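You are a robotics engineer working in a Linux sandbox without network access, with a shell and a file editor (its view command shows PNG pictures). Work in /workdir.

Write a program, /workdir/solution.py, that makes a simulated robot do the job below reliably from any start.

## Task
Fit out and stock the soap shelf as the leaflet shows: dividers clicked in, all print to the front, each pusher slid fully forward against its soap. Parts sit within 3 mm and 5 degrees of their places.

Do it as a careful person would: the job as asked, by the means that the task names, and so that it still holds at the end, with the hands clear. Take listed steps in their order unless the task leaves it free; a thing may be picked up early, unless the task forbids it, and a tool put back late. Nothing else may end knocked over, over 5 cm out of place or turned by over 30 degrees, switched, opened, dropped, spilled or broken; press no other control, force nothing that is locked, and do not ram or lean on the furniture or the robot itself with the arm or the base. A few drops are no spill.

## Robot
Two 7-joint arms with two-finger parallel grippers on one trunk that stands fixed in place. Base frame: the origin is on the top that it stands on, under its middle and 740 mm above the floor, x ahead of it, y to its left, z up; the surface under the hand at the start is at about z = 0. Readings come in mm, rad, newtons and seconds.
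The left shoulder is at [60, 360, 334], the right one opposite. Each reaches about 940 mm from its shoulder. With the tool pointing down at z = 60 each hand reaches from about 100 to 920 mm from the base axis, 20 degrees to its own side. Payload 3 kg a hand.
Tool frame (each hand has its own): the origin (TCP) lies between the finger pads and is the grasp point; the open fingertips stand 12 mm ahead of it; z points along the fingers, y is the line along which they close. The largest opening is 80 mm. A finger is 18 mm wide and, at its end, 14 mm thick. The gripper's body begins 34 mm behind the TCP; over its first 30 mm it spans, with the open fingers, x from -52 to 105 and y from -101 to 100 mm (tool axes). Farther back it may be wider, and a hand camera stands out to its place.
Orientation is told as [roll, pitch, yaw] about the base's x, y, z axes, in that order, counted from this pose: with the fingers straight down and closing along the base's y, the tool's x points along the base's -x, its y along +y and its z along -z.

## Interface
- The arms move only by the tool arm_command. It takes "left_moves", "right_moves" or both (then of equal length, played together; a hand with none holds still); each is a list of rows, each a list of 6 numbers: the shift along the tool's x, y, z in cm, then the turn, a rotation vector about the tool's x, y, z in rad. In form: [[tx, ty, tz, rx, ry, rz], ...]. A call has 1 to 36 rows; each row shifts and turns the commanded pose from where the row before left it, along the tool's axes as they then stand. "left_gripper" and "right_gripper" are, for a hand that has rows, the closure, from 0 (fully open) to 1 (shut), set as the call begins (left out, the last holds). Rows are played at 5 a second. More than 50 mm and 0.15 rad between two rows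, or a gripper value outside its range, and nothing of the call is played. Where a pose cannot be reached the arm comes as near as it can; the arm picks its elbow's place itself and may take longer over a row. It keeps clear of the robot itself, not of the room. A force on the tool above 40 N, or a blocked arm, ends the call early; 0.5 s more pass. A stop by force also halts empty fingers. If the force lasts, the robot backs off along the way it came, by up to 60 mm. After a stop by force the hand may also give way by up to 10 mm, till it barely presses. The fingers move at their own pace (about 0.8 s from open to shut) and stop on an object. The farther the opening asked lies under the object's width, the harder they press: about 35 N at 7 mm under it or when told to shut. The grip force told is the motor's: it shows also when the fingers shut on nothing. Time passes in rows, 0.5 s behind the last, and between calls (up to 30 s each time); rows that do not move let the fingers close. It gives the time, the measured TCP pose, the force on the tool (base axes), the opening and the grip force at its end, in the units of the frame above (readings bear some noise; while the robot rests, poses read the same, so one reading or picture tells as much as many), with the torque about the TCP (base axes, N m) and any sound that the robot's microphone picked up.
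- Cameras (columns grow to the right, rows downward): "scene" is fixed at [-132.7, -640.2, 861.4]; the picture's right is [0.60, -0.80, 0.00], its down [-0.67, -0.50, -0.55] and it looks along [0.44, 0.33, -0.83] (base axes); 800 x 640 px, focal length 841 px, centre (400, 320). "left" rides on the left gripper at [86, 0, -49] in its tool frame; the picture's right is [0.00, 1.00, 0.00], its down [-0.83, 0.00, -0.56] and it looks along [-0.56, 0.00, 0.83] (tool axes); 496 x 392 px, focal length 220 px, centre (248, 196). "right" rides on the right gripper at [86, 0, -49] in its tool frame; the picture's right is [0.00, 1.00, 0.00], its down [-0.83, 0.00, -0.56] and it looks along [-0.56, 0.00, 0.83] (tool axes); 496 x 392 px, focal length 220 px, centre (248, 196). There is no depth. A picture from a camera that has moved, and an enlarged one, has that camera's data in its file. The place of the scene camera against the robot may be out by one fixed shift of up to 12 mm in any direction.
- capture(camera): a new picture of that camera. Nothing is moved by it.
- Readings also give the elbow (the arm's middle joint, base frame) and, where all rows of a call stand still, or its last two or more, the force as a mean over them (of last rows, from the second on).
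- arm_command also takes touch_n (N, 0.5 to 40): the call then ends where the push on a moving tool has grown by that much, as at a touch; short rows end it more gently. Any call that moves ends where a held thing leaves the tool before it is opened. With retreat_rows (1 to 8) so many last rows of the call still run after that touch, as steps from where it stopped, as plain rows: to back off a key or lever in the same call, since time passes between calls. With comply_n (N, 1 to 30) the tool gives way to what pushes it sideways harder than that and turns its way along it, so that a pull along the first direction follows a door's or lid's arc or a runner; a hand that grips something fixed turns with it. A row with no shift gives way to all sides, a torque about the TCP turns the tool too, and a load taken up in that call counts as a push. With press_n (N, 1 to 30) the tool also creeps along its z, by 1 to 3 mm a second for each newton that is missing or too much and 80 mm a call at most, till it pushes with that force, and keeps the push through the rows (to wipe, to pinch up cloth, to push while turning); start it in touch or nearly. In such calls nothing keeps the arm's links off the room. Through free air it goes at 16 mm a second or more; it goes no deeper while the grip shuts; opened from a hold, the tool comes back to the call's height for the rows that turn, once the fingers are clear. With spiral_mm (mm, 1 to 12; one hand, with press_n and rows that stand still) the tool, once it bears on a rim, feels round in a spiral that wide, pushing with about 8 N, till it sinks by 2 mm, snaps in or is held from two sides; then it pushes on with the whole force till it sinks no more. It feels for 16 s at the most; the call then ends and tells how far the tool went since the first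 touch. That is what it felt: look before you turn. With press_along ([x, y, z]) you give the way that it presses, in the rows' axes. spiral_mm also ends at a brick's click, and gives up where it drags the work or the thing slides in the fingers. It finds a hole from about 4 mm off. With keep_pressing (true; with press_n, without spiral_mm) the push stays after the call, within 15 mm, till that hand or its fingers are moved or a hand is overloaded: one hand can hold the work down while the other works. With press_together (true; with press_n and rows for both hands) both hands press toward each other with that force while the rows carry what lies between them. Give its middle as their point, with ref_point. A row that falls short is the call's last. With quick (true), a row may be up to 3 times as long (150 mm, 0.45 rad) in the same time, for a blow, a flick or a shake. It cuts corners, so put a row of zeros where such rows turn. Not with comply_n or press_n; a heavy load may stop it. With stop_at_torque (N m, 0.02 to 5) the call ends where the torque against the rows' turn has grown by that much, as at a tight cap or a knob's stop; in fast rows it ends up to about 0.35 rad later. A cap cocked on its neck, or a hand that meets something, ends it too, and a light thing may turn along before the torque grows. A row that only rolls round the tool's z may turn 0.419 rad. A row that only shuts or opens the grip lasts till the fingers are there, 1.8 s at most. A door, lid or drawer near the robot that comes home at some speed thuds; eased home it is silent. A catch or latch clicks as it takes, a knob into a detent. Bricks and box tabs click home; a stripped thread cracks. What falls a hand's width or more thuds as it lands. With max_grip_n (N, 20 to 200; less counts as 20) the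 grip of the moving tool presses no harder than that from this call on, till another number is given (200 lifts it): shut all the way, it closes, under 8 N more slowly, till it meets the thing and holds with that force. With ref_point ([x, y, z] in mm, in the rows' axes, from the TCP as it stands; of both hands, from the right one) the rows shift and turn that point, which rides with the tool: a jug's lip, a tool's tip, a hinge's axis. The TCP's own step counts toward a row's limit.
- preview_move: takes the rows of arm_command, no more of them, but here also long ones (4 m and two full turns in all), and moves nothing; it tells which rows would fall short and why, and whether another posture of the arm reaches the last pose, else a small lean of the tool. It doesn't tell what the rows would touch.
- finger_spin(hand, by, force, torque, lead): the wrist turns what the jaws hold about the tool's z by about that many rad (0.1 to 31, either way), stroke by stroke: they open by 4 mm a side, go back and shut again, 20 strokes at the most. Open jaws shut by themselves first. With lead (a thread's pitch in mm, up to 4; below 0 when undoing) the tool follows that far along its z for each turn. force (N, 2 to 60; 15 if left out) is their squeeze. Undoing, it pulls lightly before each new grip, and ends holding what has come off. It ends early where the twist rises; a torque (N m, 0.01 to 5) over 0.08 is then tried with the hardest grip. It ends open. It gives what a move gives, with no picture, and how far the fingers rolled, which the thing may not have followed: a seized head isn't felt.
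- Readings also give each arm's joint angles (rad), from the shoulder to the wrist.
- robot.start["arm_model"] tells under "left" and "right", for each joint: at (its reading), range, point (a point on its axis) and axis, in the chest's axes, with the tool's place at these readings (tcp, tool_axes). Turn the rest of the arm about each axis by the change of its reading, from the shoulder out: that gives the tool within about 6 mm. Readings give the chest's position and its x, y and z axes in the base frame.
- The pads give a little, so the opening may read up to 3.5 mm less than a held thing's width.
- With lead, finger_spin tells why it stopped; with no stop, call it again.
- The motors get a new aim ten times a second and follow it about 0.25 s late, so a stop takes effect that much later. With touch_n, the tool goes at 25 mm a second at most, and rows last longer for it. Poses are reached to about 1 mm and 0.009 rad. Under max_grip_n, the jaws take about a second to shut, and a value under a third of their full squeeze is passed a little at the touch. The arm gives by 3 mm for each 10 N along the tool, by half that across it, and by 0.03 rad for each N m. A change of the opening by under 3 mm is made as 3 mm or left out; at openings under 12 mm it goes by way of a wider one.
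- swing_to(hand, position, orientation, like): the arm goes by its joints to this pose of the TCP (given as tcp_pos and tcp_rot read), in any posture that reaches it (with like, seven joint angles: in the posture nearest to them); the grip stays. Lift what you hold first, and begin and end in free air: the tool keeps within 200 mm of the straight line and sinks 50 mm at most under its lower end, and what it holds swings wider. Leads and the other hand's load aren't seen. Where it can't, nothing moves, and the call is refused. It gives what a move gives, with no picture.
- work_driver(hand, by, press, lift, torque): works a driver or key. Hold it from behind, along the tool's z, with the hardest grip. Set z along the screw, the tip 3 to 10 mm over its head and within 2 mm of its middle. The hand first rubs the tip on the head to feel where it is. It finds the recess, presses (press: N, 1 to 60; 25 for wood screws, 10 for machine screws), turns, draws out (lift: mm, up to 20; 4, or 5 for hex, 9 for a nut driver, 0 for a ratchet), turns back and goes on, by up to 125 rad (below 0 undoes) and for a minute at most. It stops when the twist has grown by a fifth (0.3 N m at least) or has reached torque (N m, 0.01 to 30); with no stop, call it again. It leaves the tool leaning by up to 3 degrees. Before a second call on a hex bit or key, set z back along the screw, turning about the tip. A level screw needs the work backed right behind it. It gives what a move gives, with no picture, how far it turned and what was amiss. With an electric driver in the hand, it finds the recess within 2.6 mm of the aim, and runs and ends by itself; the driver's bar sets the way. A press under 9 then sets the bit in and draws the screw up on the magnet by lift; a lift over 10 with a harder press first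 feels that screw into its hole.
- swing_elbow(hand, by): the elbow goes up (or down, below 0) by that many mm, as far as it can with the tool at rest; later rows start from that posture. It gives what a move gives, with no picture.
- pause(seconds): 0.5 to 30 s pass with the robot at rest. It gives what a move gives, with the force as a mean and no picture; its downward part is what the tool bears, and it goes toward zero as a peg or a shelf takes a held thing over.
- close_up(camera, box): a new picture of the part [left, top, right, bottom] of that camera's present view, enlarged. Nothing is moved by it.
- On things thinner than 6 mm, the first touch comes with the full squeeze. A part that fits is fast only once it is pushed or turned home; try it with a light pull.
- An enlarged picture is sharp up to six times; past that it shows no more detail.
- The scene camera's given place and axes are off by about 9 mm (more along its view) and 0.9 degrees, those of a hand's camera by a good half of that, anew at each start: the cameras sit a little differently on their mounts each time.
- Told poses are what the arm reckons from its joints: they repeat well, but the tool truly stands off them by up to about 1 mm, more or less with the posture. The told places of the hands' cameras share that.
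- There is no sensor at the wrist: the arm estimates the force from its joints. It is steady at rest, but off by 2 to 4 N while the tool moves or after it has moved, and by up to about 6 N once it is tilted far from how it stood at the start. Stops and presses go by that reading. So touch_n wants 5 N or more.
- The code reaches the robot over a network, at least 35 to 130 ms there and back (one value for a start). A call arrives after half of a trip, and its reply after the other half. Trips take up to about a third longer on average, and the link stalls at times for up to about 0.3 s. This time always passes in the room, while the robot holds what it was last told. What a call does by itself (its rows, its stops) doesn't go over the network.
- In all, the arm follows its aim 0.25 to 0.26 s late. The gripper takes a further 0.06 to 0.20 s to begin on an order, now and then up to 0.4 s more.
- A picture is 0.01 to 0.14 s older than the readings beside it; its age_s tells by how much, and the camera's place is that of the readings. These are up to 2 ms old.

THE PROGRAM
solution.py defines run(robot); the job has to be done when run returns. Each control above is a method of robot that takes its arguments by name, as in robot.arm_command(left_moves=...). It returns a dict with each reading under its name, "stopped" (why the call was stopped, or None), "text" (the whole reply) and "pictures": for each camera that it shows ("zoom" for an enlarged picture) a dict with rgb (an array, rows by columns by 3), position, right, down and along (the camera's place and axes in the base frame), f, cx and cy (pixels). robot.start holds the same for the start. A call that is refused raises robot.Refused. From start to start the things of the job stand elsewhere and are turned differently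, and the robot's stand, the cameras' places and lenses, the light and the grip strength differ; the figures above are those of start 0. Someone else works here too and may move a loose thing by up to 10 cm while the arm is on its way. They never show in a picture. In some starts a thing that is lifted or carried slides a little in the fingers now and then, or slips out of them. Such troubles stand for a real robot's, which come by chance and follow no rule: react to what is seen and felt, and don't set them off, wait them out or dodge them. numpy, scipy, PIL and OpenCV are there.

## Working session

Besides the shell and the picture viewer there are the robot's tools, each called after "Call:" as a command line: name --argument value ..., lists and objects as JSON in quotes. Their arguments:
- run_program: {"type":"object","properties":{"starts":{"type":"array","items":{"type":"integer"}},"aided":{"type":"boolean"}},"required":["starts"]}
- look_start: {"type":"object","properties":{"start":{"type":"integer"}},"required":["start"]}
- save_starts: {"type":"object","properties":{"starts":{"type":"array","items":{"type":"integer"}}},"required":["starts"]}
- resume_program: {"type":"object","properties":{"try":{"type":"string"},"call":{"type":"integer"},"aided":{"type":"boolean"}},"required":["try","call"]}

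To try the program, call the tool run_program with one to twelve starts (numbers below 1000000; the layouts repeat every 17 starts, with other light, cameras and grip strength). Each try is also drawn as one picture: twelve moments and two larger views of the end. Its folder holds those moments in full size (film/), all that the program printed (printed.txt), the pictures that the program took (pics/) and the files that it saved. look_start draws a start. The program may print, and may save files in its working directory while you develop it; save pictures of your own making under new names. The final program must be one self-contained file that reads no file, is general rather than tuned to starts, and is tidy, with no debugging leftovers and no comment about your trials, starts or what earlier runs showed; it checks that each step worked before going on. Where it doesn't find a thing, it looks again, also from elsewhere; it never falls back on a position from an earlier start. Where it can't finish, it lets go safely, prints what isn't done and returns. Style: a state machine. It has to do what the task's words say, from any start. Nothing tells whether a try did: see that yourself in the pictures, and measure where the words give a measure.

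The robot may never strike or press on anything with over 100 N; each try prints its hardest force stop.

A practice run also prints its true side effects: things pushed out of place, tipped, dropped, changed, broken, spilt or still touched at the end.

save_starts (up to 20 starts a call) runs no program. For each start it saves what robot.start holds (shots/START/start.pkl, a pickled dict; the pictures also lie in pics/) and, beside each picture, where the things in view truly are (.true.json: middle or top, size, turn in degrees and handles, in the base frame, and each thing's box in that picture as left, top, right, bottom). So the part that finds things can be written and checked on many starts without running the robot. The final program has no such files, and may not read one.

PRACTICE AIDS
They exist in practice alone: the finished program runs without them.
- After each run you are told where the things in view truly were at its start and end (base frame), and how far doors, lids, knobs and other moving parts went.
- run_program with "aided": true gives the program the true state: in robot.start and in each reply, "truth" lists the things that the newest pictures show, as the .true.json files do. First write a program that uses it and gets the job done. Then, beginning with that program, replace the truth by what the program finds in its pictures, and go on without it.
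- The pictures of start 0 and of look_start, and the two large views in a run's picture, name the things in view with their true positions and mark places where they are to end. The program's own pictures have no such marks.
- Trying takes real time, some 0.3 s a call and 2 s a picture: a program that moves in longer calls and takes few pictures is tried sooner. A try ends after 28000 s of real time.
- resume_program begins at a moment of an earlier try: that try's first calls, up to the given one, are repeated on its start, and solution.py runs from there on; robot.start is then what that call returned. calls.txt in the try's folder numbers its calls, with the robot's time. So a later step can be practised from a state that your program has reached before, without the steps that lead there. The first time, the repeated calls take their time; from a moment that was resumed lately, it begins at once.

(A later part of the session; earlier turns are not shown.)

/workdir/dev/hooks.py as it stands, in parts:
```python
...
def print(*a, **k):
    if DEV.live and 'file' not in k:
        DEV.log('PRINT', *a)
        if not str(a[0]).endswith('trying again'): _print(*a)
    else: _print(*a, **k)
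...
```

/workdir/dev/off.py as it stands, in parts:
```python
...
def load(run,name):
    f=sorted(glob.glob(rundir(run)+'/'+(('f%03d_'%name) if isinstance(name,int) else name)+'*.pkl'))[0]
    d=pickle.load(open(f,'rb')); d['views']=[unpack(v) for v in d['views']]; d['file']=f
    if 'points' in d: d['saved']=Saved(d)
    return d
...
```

```bash
cd /workdir; grep -a -n "^== " runs/048_start108/log.txt | tail -n 30 | tr '\n' ';' | cut -c1-1500; echo; sed -n 895,1005p runs/048_start108/log.txt | grep -av "swing" | cut -c1-150
```

```text
834:== carry  call 900 t=1468 real=1179;836:== insert  call 907 t=1480 real=1184;848:== release  call 916 t=1488 real=1189;851:== next_step  call 920 t=1494 real=1191;852:== choose  call 920 t=1494 real=1191;854:== approach  call 920 t=1494 real=1205;857:== grasp  call 930 t=1523 real=1214;865:== hold  call 937 t=1535 real=1218;868:== carry  call 938 t=1535 real=1219;871:== hold  call 942 t=1544 real=1229;876:== carry  call 943 t=1544 real=1230;882:== insert  call 951 t=1557 real=1235;896:== release  call 960 t=1566 real=1240;901:== next_step  call 964 t=1571 real=1242;902:== choose  call 964 t=1571 real=1242;904:== approach  call 964 t=1571 real=1243;907:== grasp  call 973 t=1586 real=1248;915:== hold  call 980 t=1598 real=1254;916:== carry  call 981 t=1598 real=1255;918:== insert  call 984 t=1603 real=1257;928:== recover  call 998 t=1621 real=1270;960:== hold  call 1021 t=1657 real=1292;961:== carry  call 1022 t=1657 real=1294;963:== insert  call 1028 t=1669 real=1299;980:== release  call 1048 t=1698 real=1319;986:== next_step  call 1053 t=1706 real=1323;987:== search  call 1053 t=1706 real=1323;1056:== give_up  call 1227 t=1936 real=1447;1057:== finish  call 1227 t=1936 real=1447;1059:== report  call 1229 t=1943 real=1449;

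   seated [0.66 0.26 4.77] 
== release  call 960 t=1566 real=1240
    glide r [ 183.6 -200.    88.4] err [-0.1  0.2  0.2] [-1.  4.  2.] F [ 2. -1. -0.] w 59.0  
    glide r [ 183.6 -200.1  109.4] err [ 0.5  0.2 -0.3] [1. 4. 2.] F [ 1. -0. -1.] w 59.0  
   fit 157 review lemon ticket sup 1.00 n 166 d [-0.04  0.18  3.18] [-1.5 33.9 -4.1]
   paint 0.71
== next_step  call 964 t=1571 real=1242
== choose  call 964 t=1571 real=1242
  plan sign [377. 110.] sign cost 0.4 [('left', 'Z/X o21 l0 a0', 0, 121), ('left', 'Z/X o21 l0 a0', 0, 113)]
== approach  call 964 t=1571 real=1243
   fit 158 stand sup 0.88 n 213 d [-2.2  -1.51  0.57] [-0.  -0.   0.1]
== grasp  call 973 t=1586 real=1248
    glide l [375.3 108.8 185. ] err [0.2 0.9 0.6] [-3.  4.  1.] F [1. 0. 0.] w 17.6  
   fit 159 resting sign sup 0.85 n 431 d [1.86 0.68 0.34] [3.9 4.4 4.1]
    glide l [377.1 109.6 176.3] err [-0.4 -1.2  0.1] [-3.  4. -3.] F [ 0.  0. -1.] w 17.6  
    glide l [377.1 109.6 150.3] err [0.9 0.5 0.3] [-1. -9. -3.] F [1. 1. 0.] w 17.6 {'touch_n': 7} 
   closed 2.9 [-0.1 -0.2  0.2] [ 0.3   0.84 -0.26 -0.01 -0.   -0.01]
    glide l [377.7 110.  180.6] err [ 0.8 -0.2 -0.5] [ 1. -3.  0.] F [ 0.  1. -2.] w 2.9  
    glide l [377.7 110.  271.6] err [-0.3 -0.4  0.7] [ 1. -3.  0.] F [ 1.  0. -1.] w 2.9  
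== hold  call 980 t=1598 real=1254
== carry  call 981 t=1598 real=1255
== insert  call 984 t=1603 real=1257
   fit 160 shelf sup 0.88 n 175 d [-0.82 -0.45  0.39] [ 0.4  0.1 11.1]
   TRUE sign d [ 0.4  1.2 -0.8] tilt 0 believed 0.2 
   fit 161 held sign sup 0.79 n 840 d [-0.89  1.88  0.07] [ -2.1 -14.4   2.8]
    glide l [ 383.5 -202.9  183.5] err [-1.  -0.7 -0.6] [ 5. -1. -0.] F [ 0.  1. -2.] w 2.9  
   fit 162 shelf sup 0.44 n 356 d [ 1.56 -0.03  0.58] [0.2 0.1 0.7]
TROUBLE the shelf is not where it was
PRINT the shelf is not where it was; trying again
== recover  call 998 t=1621 real=1270
    glide l [ 382.5 -203.6  182.9] err [0.1 0.1 0. ] [0. 0. 0.] F [ 0.  1. -2.] w 2.9 {'touch_n': 7} 
    glide l [ 383.  -203.5  212.9] err [0.2 0.  0. ] [0. 0. 0.] F [ 1.  0. -1.] w 2.9  
    glide l [ 383.2 -203.5  272.3] err [-0.8  0.2 -0.1] [0. 0. 0.] F [ 1.  0. -0.] w 2.9  
   fit 163 shelf sup 0.81 n 1477 d [-0.05  2.57 -0.57] [  0.    0.  -10.8]
   fit 164 review rose soap sup 0.85 n 444 d [-1.22 -0.64  0.75] [ 2.4 11.9 -1.2]
   paint 0.98
   fit 165 review lemon soap sup 0.81 n 397 d [ 1.2  -0.01  0.86] [ 12.3 -22.   -0.8]
   paint 0.89
   fit 166 review ocean soap sup 0.77 n 604 d [1.35 0.87 0.79] [-0.   3.  -2.9]
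   paint 0.78
   fit 167 review rose soap sup 0.81 n 627 d [ 0.67 -0.04  0.94] [4.4 4.2 2.6]
   paint 0.95
   fit 168 review lemon soap sup 0.86 n 568 d [ 0.76 -0.9   1.04] [1.5 6.5 3.3]
   paint 0.83
   fit 169 review ocean soap sup 0.76 n 463 d [0.43 0.97 0.04] [-32.4 -10.6   9.7]
   paint 0.87
   fit 170 review front stop sup 0.82 n 179 d [ 0.33 -0.62  0.03] [ 3.7 63.  -2.8]
   paint 0.24
   fit 171 review front stop sup 0.51 n 132 d [ 0.22  0.05 -0.02] [-1.6 22.4 -3.3]
   paint 0.36
   fit 172 review ocean ticket sup 0.84 n 417 d [-0.18 -0.25 -0.42] [  9.4 -12.1 -16.1]
   paint 0.52
   fit 173 review rose ticket sup 0.71 n 256 d [ 0.    0.75 -0.48] [-6.2 47.2  1. ]
   paint 0.45
   fit 174 review lemon ticket sup 0.81 n 377 d [0.39 0.5  0.98] [ 2.4 66.2  2.3]
   paint 0.73
== hold  call 1021 t=1657 real=1292
== carry  call 1022 t=1657 real=1294
== insert  call 1028 t=1669 real=1299
   fit 175 shelf sup 0.72 n 150 d [ 0.08 -2.19 -0.14] [ 0.3 -0.  13.6]
   TRUE sign d [ 0.3 -0.4 -0.3] tilt 1 believed 0.1 
   fit 176 held sign sup 0.79 n 816 d [ 0.24 -0.34  0.85] [ 9.1 -2.   0.9]
    glide l [ 383.3 -201.9  182.2] err [-0.9 -0.9  0.1] [-0. -0. -2.] F [ 0. -1. -1.] w 2.9  
   fit 177 shelf sup 0.51 n 387 d [ 1.41 -0.15  0.6 ] [ 0.1 -0.  -0.1]
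    glide l [ 383.3 -201.9  177.3] err [ 0.1  0.3 -0.1] [ 0. -0. -2.] F [ 1. -1.  1.] w 2.9 {'touch_n': 10} 
    glide l [ 383.3 -201.9  175.3] err [0.1 0.3 0.4] [ 0. -0. -2.] F [ 1. -1. -0.] w 2.9 {'touch_n': 10} 
    glide l [ 383.3 -201.9  173.8] err [ 0.2  0.1 -0.2] [-1. -0.  7.] F [ 1. -0. -0.] w 2.9 {'touch_n': 10} 
    glide l [ 383.5 -201.8  151.3] err [ 0.4 -0.2 20.1] [ 2. -2.  0.] F [1. 0. 2.] w 2.9 {'touch_n': 7} stopped in row 4 (left hand): TOUCH
   touched sign (0, 0) [ 0.96 -0.   14.08] 15.0
    glide l [ 383.9 -202.   164.4] err [-0.3  0.3 -1.8] [ 6.  0. -2.] F [ 2.  1. -1.] w 2.9 {'touch_n': 13, 'comply_n': 1} 
   complied [0.66 1.17 5.3 ]
    glide l [ 383.6 -201.7  154.3] err [ 0.3 -0.1  4.5] [0. 0. 0.] F [-0.  1.  7.] w 2.9 {'touch_n': 10} 
   seated [0.96 1.07 1.5 ] 
== release  call 1048 t=1698 real=1319
    glide l [ 384.6 -201.8  188.8] err [-0.7  0.5 -4.7] [0. 0. 0.] F [ 1.  0. -1.] w 11.9  
    glide l [ 384.6 -201.8  188.8] err [-0.1 -0.1  0.4] [0. 0. 0.] F [ 0.  1. -1.] w 11.9  
    glide l [ 384.7 -201.8  261.8] err [ 0.3 -0.5  0.2] [0. 0. 0.] F [-2.  0. -1.] w 11.9  
   fit 178 review sign sup 0.87 n 282 d [ 0.36 -0.4   0.46] [  5.4 -57.   -2. ]
   paint 0.65
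== next_step  call 1053 t=1706 real=1323
== search  call 1053 t=1706 real=1323
   hunt [(-0.0, 0.25), (-0.02, 0.3), (0.05, 0.42), (0.04, 0.34), (-0.07, 0.39), (-0.02, 0.35), (0.08, 0.66), (0.11, 0.52), (-0.02, 0.29), (0.03, 0.38)
   fit 179 hunt sup 0.67 n 599 d [-1.57 -1.09 -1.99] [-59.9 -39.3 -35.3]
   TRUE front stop d [  1.7   1.7 -19. ] tilt 0 believed 39.8 OFF
  found front stop (array([ 224.3, -201.8,   30.9]), 2.2)
   fit 180 shelf sup 0.79 n 1436 d [-0.19 -0.18 -0.68] [ -0.   -0.  -14.5]
   fit 181 review rose soap sup 0.82 n 633 d [-1.   -0.37  0.99] [  2.   -4.5 -29.6]
   paint 0.95
   fit 182 review lemon soap sup 0.83 n 552 d [ 0.38 -1.25  0.97] [ -4.5 -18.2   5.1]
   paint 0.73
   fit 183 review ocean soap sup 0.75 n 561 d [ 0.65 -0.29 -0.06] [-25.2 -13.7  -6.5]
   paint 0.61
   fit 184 review rose soap sup 0.80 n 599 d [0.76 0.13 0.41] [-0.5 -9.9  5.5]
   paint 0.93
   fit 185 review lemon soap sup 0.84 n 476 d [ 1.14 -0.79  0.83] [ -1.1 -10.2  -0.9]
   paint 0.67
   fit 186 review ocean soap sup 0.84 n 597 d [-1.43 -0.4  -0.36] [-39.   13.3  38.5]
   paint 0.68
```

```bash
cd /workdir; cat src/45_fallen.py; sed -n 150,160p src/30_shapes.py; python3 - <<'E'
import json
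L=json.load(open('v/layouts.json'))
print(type(L), len(L))
k=list(L)[0]
print(str(L[k])[:600] if isinstance(L,dict) else str(L[0])[:600])
E
```

```text
AGAINST = -1.2                     # the vote of a pixel that does not look like the part


def paints_of(thing):
    """The paints that a thing shows, its own first."""
    return {DIVIDER: ['white', 'slate'], STOP: ['slate', 'white'], SIGN: ['red', 'white', 'rose'],
            BOX: [thing.flavour, 'white', 'slate'], TICKET: [thing.flavour, 'white'],
            PUSHER: ['orange', 'red'], RACK: [], HOLDER: [], STAND: []
            }.get(thing.shape, ['white', 'slate'])


def likeness(view, part):
    """A picture of how much each pixel looks like a part's paint, or like the pale print on it."""
    paint = view.cue(paints_of(part)[0])
    if part.shape not in PRINTS:
        return paint
    return np.maximum(paint, view.cue('pale') * cv2.dilate(paint, np.ones((15, 15), np.uint8)))


class Hunt:
    """The search for a part in any pose, by the patches of its paint that nothing else explains."""

    def __init__(self, views, part, things):
        self.views, self.shape = views, part.shape
        self.blocks = blocks_of(things)
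        self.maps = [self.votes(view, part, things) for view in views]

    def votes(self, view, part, things):
        """Pictures of the known things' depth, and of what speaks for (+1) or against the part."""
        paint, owners = paints_of(part)[0], [t for t in things for _ in t.shape.blocks]
        depth, number = view.render(self.blocks + view.hands)
        hands = len(view.hands)
        alike = [paint in paints_of(t) for t in owners] + [True] * hands + [False]
        printed = [(t.shape in (LEAFLET, ARM_BASE) and part.shape is not SIGN)
                   or (t.shape, t.flavour) == (BOX, paint) for t in owners]
        printed = np.array(printed + [False] * (hands + 1))
        surface = np.array([k + 1 if t.shape is SHELF else 0 for k, t in enumerate(owners)]
                           + [0] * (hands + 1))
        patches = view.patches()
        counts = np.zeros((patches.max() + 1, len(surface)))
        np.add.at(counts, (patches, surface[number]), np.array(alike)[number])
        explained = counts.max(1) > 0.75 * np.bincount(patches.ravel())
        nearest = ndimage.distance_transform_edt(patches == 0, return_indices=True)[1]
        news = np.float32(~explained[patches[tuple(nearest)]] & ~printed[number]
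                          & (view.render([TABLE])[1] == 0))
        own = view.cue(paint)
        if part.shape is DIVIDER:      # its sides take on the table's tone when it stands
            own = ramp(own, 0.05, 0.45)
        elif part.shape is not STOP:
            print_on_it = cv2.dilate(own * news, np.ones((15, 15), np.uint8)) * view.cue('white')
            own = np.maximum(view.cue('whole ' + paint), print_on_it)
        return cv2.erode(depth, np.ones((3, 3), np.uint8)), own * (1 - AGAINST * news) + AGAINST

    def lookup(self, k, local, votes):
        """The votes at points in a camera's frame, and whether the points are in sight."""
        view, z = self.views[k], np.maximum(local[..., 2], 1)
        u, v = ((local[..., j] * np.float32(view.f) / z + np.float32(view.centre[j] + 0.5)) for j in (0, 1))
        inside = (u > 0) & (u < view.size[0]) & (v > 0) & (v < view.size[1])
        pixel = np.int32(v * inside) * view.size[0] + np.int32(u * inside)
        return votes.ravel()[pixel], inside & (z < self.maps[k][0].ravel()[pixel] + 3)

    def blurred(self, width, around):
        """The pictures of the votes, smoothed over so many mm at that point."""
        return [cv2.GaussianBlur(votes, (0, 0), np.clip(
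                    width * view.f / np.linalg.norm(around - view.pose[:3, 3]), 0.5, 12))
                for view, (_, votes) in zip(self.views, self.maps)]

    def seeds(self, around, reach, count):
        """The points in space that most of the views speak for."""
        grid = np.mgrid[-reach:reach:7, -reach:reach:7, 2:120:9].reshape(3, -1).T + around * (1, 1, 0)
        grid = grid[Solids([TABLE]).distance(grid * (1, 1, 0)) < 10]
        total, seen = np.zeros((2, len(grid)))
        for k, votes in enumerate(self.blurred(5, around)):
            vote, sight = self.lookup(k, np.float32(apply(inverse(self.views[k].pose), grid)), votes)
            total, seen = total + vote * sight, seen + sight
        worth, found = (total + AGAINST) / (seen + 1), []
        for _ in range(count):
            best = grid[worth.argmax()]
            found.append(best)
            worth[np.linalg.norm(grid - best, axis=1) < 28] = -9
        return np.array(found)

    def worth(self, rots, middles, blurred, solids):
        """How much the votes speak for each pose, less for hiding, sinking in or floating."""
        points, normals = self.shape.skin
        points, total, shown = points - np.float32(self.shape.middle), 0, 0
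        normals = normals / (len(blurred) * abs(normals).sum(0).max() / 2)
        for k, votes in enumerate(blurred):
            seat = np.float32(inverse(self.views[k].pose))
            turned, shifts = (seat[:3, :3] @ rots).swapaxes(1, 2), np.float32(apply(seat, middles))
            area = np.maximum(-times(turned, unit(shifts)) @ normals.T, 0)
            vote, sight = self.lookup(k, points @ turned + shifts[:, None], votes)
            total, shown = total + (area * vote * sight).sum(1), shown + (area * sight).sum(1)
        outer = np.r_[points[::6], np.float32(self.shape.corners - self.shape.middle) * 0.9]
        outer = outer @ rots.swapaxes(1, 2) + middles[:, None]
        gap = np.minimum(solids.distance(outer), outer[..., 2])
        return (total - 0.3 * ramp(shown, 0.1, 0)
                - 0.03 * np.clip(-gap, 0, 3).mean(1) - 0.01 * np.maximum(gap.min(1) - 5, 0))

    def roam(self, seed, solids):
        """Poses that start in all attitudes at a seed and improve by ever smaller random steps."""
        random, size = np.random.default_rng(0), np.linalg.norm(self.shape.high - self.shape.low)
        square = Rotation.create_group('O').as_matrix()[random.integers(24, size=1600)]
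        rots = np.float32(np.r_[turn(Z, random.uniform(0, 7, 1600)) @ square,
                                Rotation.from_quat(random.normal(size=(800, 4))).as_matrix()])
        middles = np.float32(seed + random.normal(0, size / 8, (2400, 3)) * (1, 1, 0.3))
        for scale in (1, 0.8, 0.6, 0.45, 0.3, 0.2, 0.15, 0.1, 0.05, 0.03):
            keep, brood = int(3 + 40 * scale), int(min(30 / scale, 100))
            blurred = self.blurred(4 * scale, seed)
            best = np.argsort(-self.worth(rots, middles, blurred, solids))[:keep]
            noise = random.normal(0, scale, (keep * brood, 6)) * (random.random((keep * brood, 6)) < 0.5)
            noise[::brood] = 0
            turns = np.float32(Rotation.from_rotvec(noise[:, 3:] * 0.35).as_matrix())
            rots = turns @ rots[best].repeat(brood, 0)
            middles = middles[best].repeat(brood, 0) + np.float32(noise[:, :3] * size / 7)
            worth = self.worth(rots, middles, blurred, solids).reshape(keep, brood)
            best = worth.argmax(1) + brood * np.arange(keep)
            rots, middles = rots[best], middles[best]
        poses = np.tile(np.eye(4), (len(rots), 1, 1))
        poses[:, :3, :3], poses[:, :3, 3] = orthonormal(np.float64(rots)), middles
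        return list(poses @ frame(*-self.shape.middle))

    def run(self, around, reach, guesses):
        """The likeliest pose near a point or at one of the guesses, or None if none is likely."""
        shape, seeds = self.shape, self.seeds(around, reach, 4)
        spots = np.array([*seeds, *(pose[:3, 3] for pose in guesses)])
        near = Solids(self.blocks).gaps(spots).min(0) < np.linalg.norm(shape.high - shape.low)
        solids = Solids([TABLE] + list(itertools.compress(self.blocks, near)))
        poses = [pose for seed in seeds for pose in self.roam(seed, solids)[:2]]
        if shape is STOP:
            poses += [pose @ frame(y=23, z=23, roll=np.pi / 2) for pose in poses[::2]]
        fits = [Fit(self.views, shape, pose, (5, 5, 5, 0.12, 0.12, 0.12), self.blocks, shape.middle)
                for pose in poses + guesses]
        poses = np.float32([fit.pose @ frame(*shape.middle) for fit in fits])
        worth = self.worth(poses[:, :3, :3], poses[:, :3, 3], self.blurred(0.3, seeds[0]), solids)
        support = np.array([fit.support for fit in fits])
        best = (worth + support * ramp(worth, 0, 0.05)).argmax()
        DEV.log('   hunt', [(round(float(s), 2), round(float(f), 2)) for s, f in zip(worth, support)])  # dev
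        DEV.fit('hunt', fits[best])  # dev
        return fits[best].pose if worth[best] > 0.02 and support[best] > 0.65 - worth[best] / 5 else None
HOLDER = Shape([(-115, 115, -36, 36, 0, 16)])
RACK = Shape([(-95, -72, -70, 70, 0, 12), (72, 95, -70, 70, 0, 12), (-72, 72, -70, 70, 0, STORED_Z)])
STAND = Shape([(-30, 30, -50, 50, 0, 30)])
LEAFLET = Shape([(0, 4, -210, 210, 0, 297)], spacing=6.0)
LEAFLET_SEAT = frame(z=8, pitch=np.radians(30))
POST = Shape([(-46, 46, -46, 46, 0, 85), (-120, 78, -29, 29, 85, 105)])
BOOM = Shape([(-20, 20, -20, 20, 0, 1100)], spacing=500)
TABLE = frame(), (-60, WALL_X, -600, 600, -50, 0)
ARM_BASE = Shape([(-154, 66, -88, 88, 0, 70), (-100, 58, -58, 58, 70, 140),
                  (-56, 56, -56, 56, 140, 240)])
HAND_GUARD = np.array([(0, 78, -57, 34), (0, -78, -57, 34), (92, 0, -69, 26),     # the balls that the robot
<class 'dict'> 17
{'shelf': [351.8929748535156, -149.96791076660156], 'things': [{'name': 'front stop', 'centre': [377.0, -555.0, 27.0], 'size': [44.0, 3.0, 46.0], 'yaw': -102.0, 'tilt': 0, 'foot_top_z': [4.0, 50.0]}, {'name': 'rose soap ticket', 'centre': [299.0, -538.0, 21.0], 'size': [52.0, 3.0, 33.0], 'yaw': -102.0, 'tilt': 0, 'foot_top_z': [4.0, 37.0]}, {'name': 'rose soap box', 'centre': [108.0, 199.0, 44.0], 'size': [58.0, 32.0, 88.0], 'yaw': -106.0, 'tilt': 0, 'foot_top_z': [0.0, 88.0]}, {'name': 'rose soap box', 'centre': [516.0, -218.0, 44.0], 'size': [58.0, 32.0, 88.0], 'yaw': -89.0, 'tilt': 0, 'foot
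```

```bash
cd /workdir; cat src/65_plans.py; cat src/68_crew.py
```

```text
# ------------------------------------------------------------------- the leaflet and the grips

class Place:
    """Where the leaflet wants a part: its seat in the shelf, and the height at which it enters."""

    def __init__(self, name, shape, x, y, z, rim, flavour=None):
        self.name, self.shape, self.flavour = name, shape, flavour
        self.seat, self.rim, self.part = frame(x, y, z), rim, None

    def takes(self, part):
        return (part.shape, part.flavour) == (self.shape, self.flavour)

    def fill(self, part, shelf):
        self.part, part.seat, part.host = part, self.seat, shelf

    def filled(self):
        return self.part is not None and self.part.seat is self.seat


def leaflet_steps():
    """The places in the leaflet's order. Within one list the order is free."""
    def boxes(x, which):
        return [Place(f'{which} {f} soap', BOX, x, y, RUNNER_Z, 64, f) for f, y in LANE_Y.items()]

    def tickets(*flavours):
        return [Place(f'{f} ticket', TICKET, TICKET_X, LANE_Y[f], SEAT_Z, STRIP_Z, f)
                for f in flavours]

    return [[Place('divider', DIVIDER, 0, y, SEAT_Z, RAIL_Z) for y in DIVIDER_Y],
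            [Place('front stop', STOP, STOP_X, y, SEAT_Z, RAIL_Z) for y in LANE_Y.values()],
            boxes(LANE_FRONT + 20, 'first'), boxes(LANE_FRONT + 76, 'second'),
            [Place(f'{f} pusher', PUSHER, LANE_FRONT + 64, y, RUNNER_Z, None, f)
             for f, y in LANE_Y.items()],
            tickets('rose', 'ocean'), tickets('lemon'),
            [Place('sign', SIGN, SIGN_X, 0, SEAT_Z, RAIL_Z)]]


class Grip:
    """One way of holding a part: the tool's pose in the part's frame, and the openings it needs.

    Grips of one kind differ only by a shift. A pinch takes a plate that lies flat by its edges.
    """

    def __init__(self, tool, width, overlap, kind, cost, pinch, gentle):
        self.tool, self.width, self.overlap = tool, width, overlap
        self.kind, self.cost, self.pinch, self.force = kind, cost, pinch, 20 if gentle else 200
        self.wide, self.loose = (width + 14, width + 9) if width < 10 else (width + 16, width + 7)

    def at(self, seat):
        """This grip as it has turned out, with the part at that seat in the hand."""
        grip = copy.copy(self)
        grip.tool, grip.kind = inverse(seat), ('as it is', *self.kind)
        return grip

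    def squared(self, seat):
        """A part's seat in the hand after the fingers have squared it up between them."""
        return nudge(step_of(seat @ self.tool) * (1, 0, 1, 0, 1, 0)) @ inverse(self.tool)


def block_grips(shape, block, up, across):
    """Grips that come onto one face of a block and close along one of its axes."""
    limits = np.reshape(block, (3, 2))
    face = np.eye(4)
    face[:3, :3] = np.column_stack([np.cross(up, across), across, -up])
    length, width, depth = np.diff(limits)[:, 0] @ abs(face[:3, :3])
    face[:3, 3] = limits.mean(1) + up * depth / 2
    pinch, edgewise = depth < 10, shape is not BOX and width > 10
    if pinch:
        overlaps = {13: 0.5, 8: 0.7, 5: 1, 2.6: 2}
    else:
        overlaps = {TICKET: {13: 0, 9: 1, 5: 2, 4: 2.5}, BOX: {24: 0, 17: 1}}.get(shape, {21: 0, 15: 0.8, 10: 1.8})
    leans = (5, 10, 17, 26) if shape is TICKET and not pinch else (12, 24, 36)
    if length < 10:
        asides = (6,) * (shape is TICKET)
    else:
        asides = (25, 50) if length > 100 else (length / 2 - 7 if pinch else length / 4,)
    leans, asides = ((0, *values, *np.negative(values)) for values in (leans, asides))
    for overlap, lean, aside in itertools.product(overlaps, leans, asides):
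        tip = overlap - pinch * 9 * abs(np.sin(np.radians(lean)))
        if tip > 0.5:
            tool = behind(face @ frame(aside, 0, tip, pitch=np.radians(lean)), 12)
            cost = (overlaps[overlap] + abs(lean) / (5 if overlap < 3 else 18)
                    + abs(aside) / min(15, 2 * length) + 2 * (width > 55) + 1.5 * (edgewise != (shape is TICKET)))
            grip = Grip(tool, round(width), overlap, (*up, *across, lean), cost, pinch, edgewise)
            grip.label = '%s/%s o%g l%d a%d' % (*('zyx.XYZ'[int(v @ (1, 2, 3)) + 3] for v in (up, across)), overlap, lean, aside)  # dev
            yield grip


@functools.cache
def grips(shape):
    """All the ways in which a part may be held, the best liked first."""
    blocks = [(-72, 72, -1.5, 1.5, 2, 52)] if shape is DIVIDER else shape.blocks
    axes = [*np.eye(3), *-np.eye(3)]
    every = [grip for block, up, across in itertools.product(blocks, axes, axes)
             if up @ across == 0 and np.subtract(block[1::2], block[0::2]) @ abs(across) < 60
             for grip in block_grips(shape, block, up, across)]
    if len(shape.blocks) > 1 or shape is BOX:
        every = [g for g in every if gap(shape, [np.eye(4)], [(hand_shape(g.width + 5), g.tool)]) > 2]
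    return sorted(every, key=lambda grip: grip.cost)


@functools.cache
def hands_agree(giving, taking):
    """Whether one hand can take a part from the other, and that one then draw back."""
    if giving.tool[:3, 2] @ taking.tool[:3, 2] > 0.55:
        return False
    giver, taker = hand_shape(giving.loose), hand_shape(taking.wide)
    return (gap(taker, [behind(taking.tool, back) for back in (0, 15, 35)], [(giver, giving.tool)]) > 4
            and gap(giver, [behind(giving.tool, back) for back in (15, 35)], [(taker, taking.tool)]) > 4)


def hand_room(things, tool, opening, heights):
    """The least gap between the hand, at some heights over a tool pose, and the table and things."""
    hand, poses = hand_shape(opening), [above(tool, height) for height in heights]
    near = [(t.shape, t.pose) for t in things
            if Solids(t.shape.placed(t.pose)).distance(tool[:3, 3] + 50 * Z) < 170]
    return min(hand.foot(poses[0]), gap(hand, poses, near) if near else np.inf)


def by_cost(entries):
    return sorted(entries, key=lambda entry: entry[0])


def crowding(tool):
    """A cost for a hand so near the base of an arm that the robot may not let it go there."""
    x, y, z = apply(tool, HAND_GUARD[:, :3]).T
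    from_base = np.linalg.norm([x - 65.4, abs(y) - 352.6, np.maximum(z - 125, 0)], axis=0) - 90
    return 10 * ramp((from_base - HAND_GUARD[:, 3]).min(), 6, -6)


def nudges(seat, side):
    """Costs and tool poses at which the shut fingers touch the top of a ticket from one side."""
    below_top = 5 * (side < 0)
    for lean, roll, swerve, aside, yaw in itertools.product(
            (0.1, 0.2, 0.3, 0.4), (0, 0.25, -0.25, 0.45, -0.45), (0, 0.3, -0.3, 0.6, -0.6), (0, 14, -14), (0, np.pi)):
        touch = seat @ frame(0, aside, TICKET.height - below_top, 0, -lean, roll) @ frame(yaw=swerve)
        yield (3 * (lean + abs(roll) + abs(swerve)) + abs(aside) / 14,
               touch @ frame(9 * side, -14 * side * np.sign(swerve), 7 + below_top, yaw) @ FINGERS_DOWN)


def free_shifts(part, things):
    """Costs and shifts by which a part can slide: the more they bring it into the open, the better."""
    solids, hull = Solids(blocks_of(things)), apply(part.pose, part.shape.hull)
    for bearing in np.arange(24) * np.pi / 12:
        lengths = np.arange(4, 141, 4)
        shifts = lengths[:, None] * turn(Z, bearing)[:, 0]
        room, middles = solids.distance(hull + shifts[:, None]).min(1), part.middle() + shifts
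        free = np.minimum.accumulate(room) > min(solids.distance(hull).min(), 1) - 0.7
        costs = (3 * ramp(room, 50, 0) + 4 * ramp(solids.distance(middles * (1, 1, 0) + 70 * Z), 110, 20)
                 + np.maximum(np.linalg.norm(middles - (300, 0, 0), axis=1) - 250, 0) / 25
                 + lengths / 100 + 4 * ramp(lengths, 60, 10))
        yield from zip(costs[free][4::5], shifts[free][4::5])


def touches(part, random):
    """Costs and tool poses at which a corner of the shut fingers rests on top of a part."""
    points, normals = part.shape.skin
    tops = apply(part.pose, points[unit(normals) @ part.pose[2, :3] > 0.5])
    tips = np.array(list(itertools.product((-9, 9), (-14, 14), (12,))))
    for top in random.choice(tops, 15000):
        yaw, pitch, roll = random.uniform(-1, 1, 3) * (np.pi, 0.85, 0.45)
        tool = frame(0, 0, 0, yaw, pitch, roll) @ FINGERS_DOWN
        tool[:3, 3] = top - min(apply(tool, tips), key=lambda tip: tip[2])
        off_middle = np.linalg.norm(top - part.middle()) / np.ptp(tops, axis=0).max()
        yield 2 * (abs(pitch) + abs(roll)) + top[2] / 15 + 4 * off_middle + crowding(tool), tool


def drags(part, things, random):
    """Ways for a fingertip to draw a part along: a cost, a path out, and its start and shift."""
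    shifts = by_cost(free_shifts(part, things))
    things = [t for t in things if Solids(t.shape.placed(t.pose)).distance(part.middle()) < 320]
    for cost, start in by_cost(touches(part, random)):
        if shifts and all(hand_room(things, start, 0, (height,)) > 2 for height in (0, 30, 70)):
            for more, shift in shifts:
                path = [frame(*share * shift) @ start for share in np.linspace(1, 0, 8)]
                if (hand_room(things, path[0], 0, (0, 30, 70)) > 2
                        and all(hand_room(things, pose, 0, (0,)) > 2 for pose in path)):
                    yield cost + 2 * more, path + path_from(start, 80)[1:], (start, frame(*shift))
                    break


Leg = collections.namedtuple('Leg', 'cost arm grip opening short lift')
HAND_OVER_COST, PASSES = 6.0, (1, 2, 3)


class Planner:
    """The ways of bringing a part to its place: in one hand, or passed from hand to hand.

    A leg is one hand's work at one end, 'take' or 'give'. Where the fingers have no room beside a
    seated ticket, they give it so many mm short of its seat.
    """

    def __init__(self, arms, busy, things, part, goal, rim, barred):
        self.arms, self.busy, self.things, self.part, self.barred = arms, busy, things, part, barred
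        self.poses = {'take': part.pose, 'give': goal}
        lies_on = part.host.shape.height if part.stands() and part.host else part.shape.foot(part.pose)
        self.rims = {'take': lies_on, 'give': rim}
        self.fits, self.efforts, self.best_legs = {}, {}, {}

    def fit(self, end, grip):
        """Cost, opening and shortfall with which the hand has room at one end; None if it has none."""
        tool = self.poses[end] @ grip.tool
        if tool[2, 2] > -0.62:
            return None
        if end == 'take':
            for penalty, opening in ((0, grip.wide), (1.5, grip.loose)):
                room = hand_room(self.things, tool, opening, (2.5 * grip.pinch, 12, 25, 50, 75))
                if room > 1.8:
                    return penalty + 3 * ramp(room, 8, 2), opening, 0
        elif hand_room(self.things, tool, grip.loose, (7 * (self.part.shape is TICKET), 30, 60)) > 0.8:
            short = next(s for s in range(8) if hand_room(self.things, tool, grip.loose, (s,)) > 0.8)
            return short / 3, grip.loose, short
        return None

    def leg(self, end, arm, grip):
        if (end, arm, grip.kind) in self.barred:
            return None
        if (end, grip) not in self.fits:
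            self.fits[end, grip] = self.fit(end, grip)
        if self.fits[end, grip] is None:
            return None
        cost, opening, short = self.fits[end, grip]
        key, pose, shape = (end, arm, grip.kind, grip.overlap), self.poses[end], self.part.shape
        if key not in self.efforts:
            space = Space(arm, self.things, arm.balls(grip.wide, shape, inverse(grip.tool)),
                          arm.other.rest_for(pose))
            self.efforts[key] = space.lift(pose @ grip.tool, shape.foot(pose), self.rims[end])
        effort, lift = self.efforts[key]
        if lift is None:
            return None
        return Leg(cost + effort + crowding(pose @ grip.tool), arm, grip, opening, short, lift)

    def direct(self):
        """The cost and the legs of the best way in one hand."""
        best = np.inf, []
        for grip, arm in itertools.product(grips(self.part.shape), self.arms):
            cost, legs = grip.cost + 0.4 * (arm is not self.busy), []
            for end in ('take', 'give'):
                tilted = (self.poses['give'] @ grip.tool)[2, 2] > -0.62
                leg = None if tilted or cost + 1 > best[0] else self.leg(end, arm, grip)
                cost, legs = cost + (leg.cost if leg else np.inf), legs + [leg]
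            if cost < best[0]:
                best = cost, legs
        return best

    def legs(self, end, arm):
        """The best legs of an arm at one end."""
        if (end, arm) not in self.best_legs:
            found = self.best_legs[end, arm] = []
            for grip in grips(self.part.shape):
                if len(found) >= 30 and grip.cost > found[0][0] + 1:
                    break
                leg = self.leg(end, arm, grip)
                if leg:
                    bisect.insort(found, (grip.cost + leg.cost, leg), key=lambda entry: entry[0])
        return self.best_legs[end, arm][:40]

    def onward(self, arm, grip, passes):
        """The cost and the legs of the best way from a hold to the place with so many hand-overs."""
        def agrees(taking):
            return ('pass', grip.kind, taking.kind) not in self.barred and hands_agree(grip, taking)

        if not self.legs('give', arm.other if passes % 2 else arm):
            return np.inf, []
        if passes == 1:
            return next(((HAND_OVER_COST + cost, [leg]) for cost, leg in self.legs('give', arm.other)
                         if agrees(leg.grip)), (np.inf, []))
        for firm in (g for g in grips(self.part.shape) if g.kind[-1] == 0 and g.overlap > 7 and agrees(g)):
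            cost, legs = self.onward(arm.other, firm, passes - 1)
            if legs:
                return HAND_OVER_COST + firm.cost + cost, [Leg(0, arm.other, firm, firm.wide, 0, 0), *legs]
        return np.inf, []

    def relayed(self):
        """The cost and the legs of the best way with hand-overs."""
        takes = by_cost(entry for arm in self.arms for entry in self.legs('take', arm))
        best = np.inf, []
        for passes, (cost, leg) in itertools.product(PASSES, takes):
            if cost + HAND_OVER_COST * passes + 1 < best[0]:
                more, legs = self.onward(leg.arm, leg.grip, passes)
                if cost + more < best[0]:
                    best = cost + more, [leg] + legs
        return best


def viewpoint(target, distance, yaw, lean):
    """The tool pose from which the camera has a point in the clear part of its view."""
    pose = frame(yaw=yaw, pitch=np.radians(lean)) @ FINGERS_DOWN
    pose[:3, 3] = target - pose[:3, :3] @ ((86, 0, -49) + distance * np.array([-0.34, 0, 0.94]))
    return pose


def meetings(giver, tools, things):
    """Poses of a held part at which the other hand can come to one of these tool poses on it.

    Each is given as the giver's posture and pose and that tool pose, the most comfortable first.
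    """
    random, taker, own = np.random.default_rng(0), giver.other, inverse(giver.load.seat)
    solids, found = Solids(blocks_of(things)), []
    things = things + [unseen(0, 740, -700, 700, 80)]
    for _ in range(400):
        tool = tools[random.integers(len(tools))]
        half = np.arccos(np.clip(own[:3, 2] @ tool[:3, 2], -1, 1)) / 2
        facing = turn(X, np.array([-half, half]) * giver.outward) @ -Z
        rot = Rotation.align_vectors(facing, [own[:3, 2], tool[:3, 2]] + random.normal(0, 0.05, (2, 3)))[0]
        pose = frame(*random.uniform((280, -200, 200), (480, 200, 350)),
                     *random.uniform(-1, 1, 3) * (0.9, 0.6, 0.7))
        pose = pose @ nudge(np.r_[0, 0, 0, rot.as_rotvec()]) @ frame(*-giver.load.shape.middle)
        giver_space = Space(giver, things, giver.balls(), taker.rest_for(pose))
        postures, costs = giver_space.postures(path_from(pose @ own, 90, behind)[::-1])
        if len(costs):
            q = postures[costs.argmin()]
            taker_space = Space(taker, things, taker.balls(), q)
            more = taker_space.postures(path_from(pose @ tool, 110, behind))[1].min(initial=np.inf)
            over_things = ramp(solids.distance(pose[:3, 3] * (1, 1, 0)), 120, 0)
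            if np.isfinite(more):
                found.append((costs.min() + more + 2 * over_things + pose[2, 3] / 150, q, pose @ own, tool))
        if len(found) == 12:
            break
    DEV.log('   meetings', _, [round(float(f[0]), 1) for f in found])  # dev
    return [entry[1:] for entry in by_cost(found)]


# ------------------------------------------------------------------------ both arms together

OUTLOOKS = (((430, 390, 0.6), (430, 100, 0.6)), ((400, 480, 0.2), (330, 200, 0.15)),
            ((260, 330, -0.1), (540, 20, 0.75)))


class Crew:
    """The two arms among the things: how they get about, meet and look round."""

    def __init__(self, robot):
        self.arms = left, right = Arm(robot, 'left'), Arm(robot, 'right')
        left.other, right.other = right, left
        self.scene = Scene()
        self.unseen = [unseen(0, 440, -700, 700, 165), unseen(440, 740, -700, 700, 275)]

    def obstacles(self, *without):
        return self.scene.things(*without) + self.unseen

    def go(self, arm, path):
        """Bring the tool to the end of a path, in a posture from which rows can follow it back."""
        things = self.obstacles()
        postures, costs = Space(arm, things, arm.balls()).postures(path)
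        costs = costs + 0.4 * np.linalg.norm(postures - arm.q, axis=1)
        for _ in range(4):
            if np.isfinite(costs).any():
                q = postures[costs.argmin()]
                if arm.travel(things, q, path[-1]) and (len(path) == 1 or arm.can_follow(path[-2::-1])):
                    return True
                costs[abs(postures - q).max(1) < 0.3] = np.inf
        return False

    def park(self, arm, busy_at=frame(400)):
        """Send an arm to rest; after the other one, should that be in its way."""
        def rests(one):
            q = one.rest_for(busy_at)
            return abs(one.q - q).max() < 0.2 or one.travel(self.obstacles(), q, one.chain.tool_pose(q))

        if not (rests(arm) or rests(arm.other) and rests(arm)):
            raise Trouble(f'the {arm.side} arm finds no way to its rest')

    def visit(self, arm, poses):
        """Go to the first of these poses that the arm reaches with ease."""
        space = Space(arm, self.obstacles(), arm.balls())
        return any((space.postures([pose])[1] < 2.5).any() and self.go(arm, [pose]) for pose in poses)

    def back_off(self):
        """Take the hands apart if they are together, and up if they are among the things."""
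        for arm in sorted(self.arms, key=lambda arm: arm.load is not None):
            if not arm.load and apart(arm.pose, arm.other.pose)[0] < 190:
                arm.glide(behind(arm.pose, 90), 15)
            from_body = min(((arm.pose[:3, 3] - one.chain.shoulder) * (1, 1, 0) for one in self.arms),
                            key=np.linalg.norm)
            for aside in (0, 5, 8, 15):
                missing = SAFE_Z - Space(arm, self.obstacles(), arm.balls()).lowest(arm.q[None])[0]
                if missing > 15:
                    arm.glide(frame(*aside * unit(from_body)) @ arm.pose, touch_n=7)
                    arm.glide(above(arm.pose, min(30, missing)), 8)
                    arm.glide(raised(arm.pose, max(0, missing - 30)), 20)

    def meet(self, giver, tools):
        """Hold the load out, and bring the other hand behind one of these tool poses on it."""
        for q, pose, tool in meetings(giver, tools, self.obstacles())[:4]:
            self.park(giver.other, pose)
            if (giver.travel(self.obstacles(), q, pose)
                    and self.go(giver.other, path_from(giver.load.pose @ tool, 110, behind))):
                return True
        return False

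    def look_over(self, outlooks):
        """Views of the whole table."""
        views = []
        for arm in sorted(self.arms, key=lambda arm: -arm.outward * arm.pose[1, 3]):
            self.park(arm)
        for arm in (arm for arm in self.arms if not arm.load):
            for x, y, pitch in outlooks:
                if self.go(arm, [frame(x, y * arm.outward, 480, pitch=pitch) @ FINGERS_DOWN]):
                    views += arm.look_widely()
            if arm.camera.table is None:
                arm.look().learn_table()
            self.park(arm)
        return views

    def look_across(self, arm):
        """A view, if one can be had, of the flat side of a held plate from the other hand."""
        bearing = np.arctan2(arm.pose[1, 1], arm.pose[0, 1])
        poses = [viewpoint(arm.load.middle(), distance, bearing + swerve + side, lean)
                 for lean in (-35, -20) for swerve in (0.5, -0.5, 0, 0.9, -0.9)
                 for side in (0, np.pi) for distance in (300, 380)]
        if not self.visit(arm.other, poses):
            return []
        view = arm.other.look(arm.load.corners(12))
        self.park(arm.other, arm.pose)
        return [view]

    def look_round(self, point, distance, corners=None):
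        """Views of a point from all sides, whole or enlarged to some corners."""
        views, yaws = [], [2.4, 0.8, -0.8, -2.4]
        for arm in sorted(self.arms, key=lambda arm: -arm.outward * point[1]):
            if not arm.load and len(views) < 3:
                self.park(arm.other, frame(*point))
                for yaw in sorted(yaws, key=lambda yaw: yaw * np.sign(yaw_of(arm.pose @ FINGERS_DOWN)),
                                  reverse=True):
                    poses = [viewpoint(point, distance + more, yaw + swerve, lean)
                             for lean in (-15, 0, 20) for more in (0, 70) for swerve in (0, 0.4, -0.4)]
                    if self.visit(arm, poses):
                        views.append(arm.look(corners))
                        yaws.remove(yaw)
        DEV.views('round%04d' % DEV.count, views)  # dev
        return views
```

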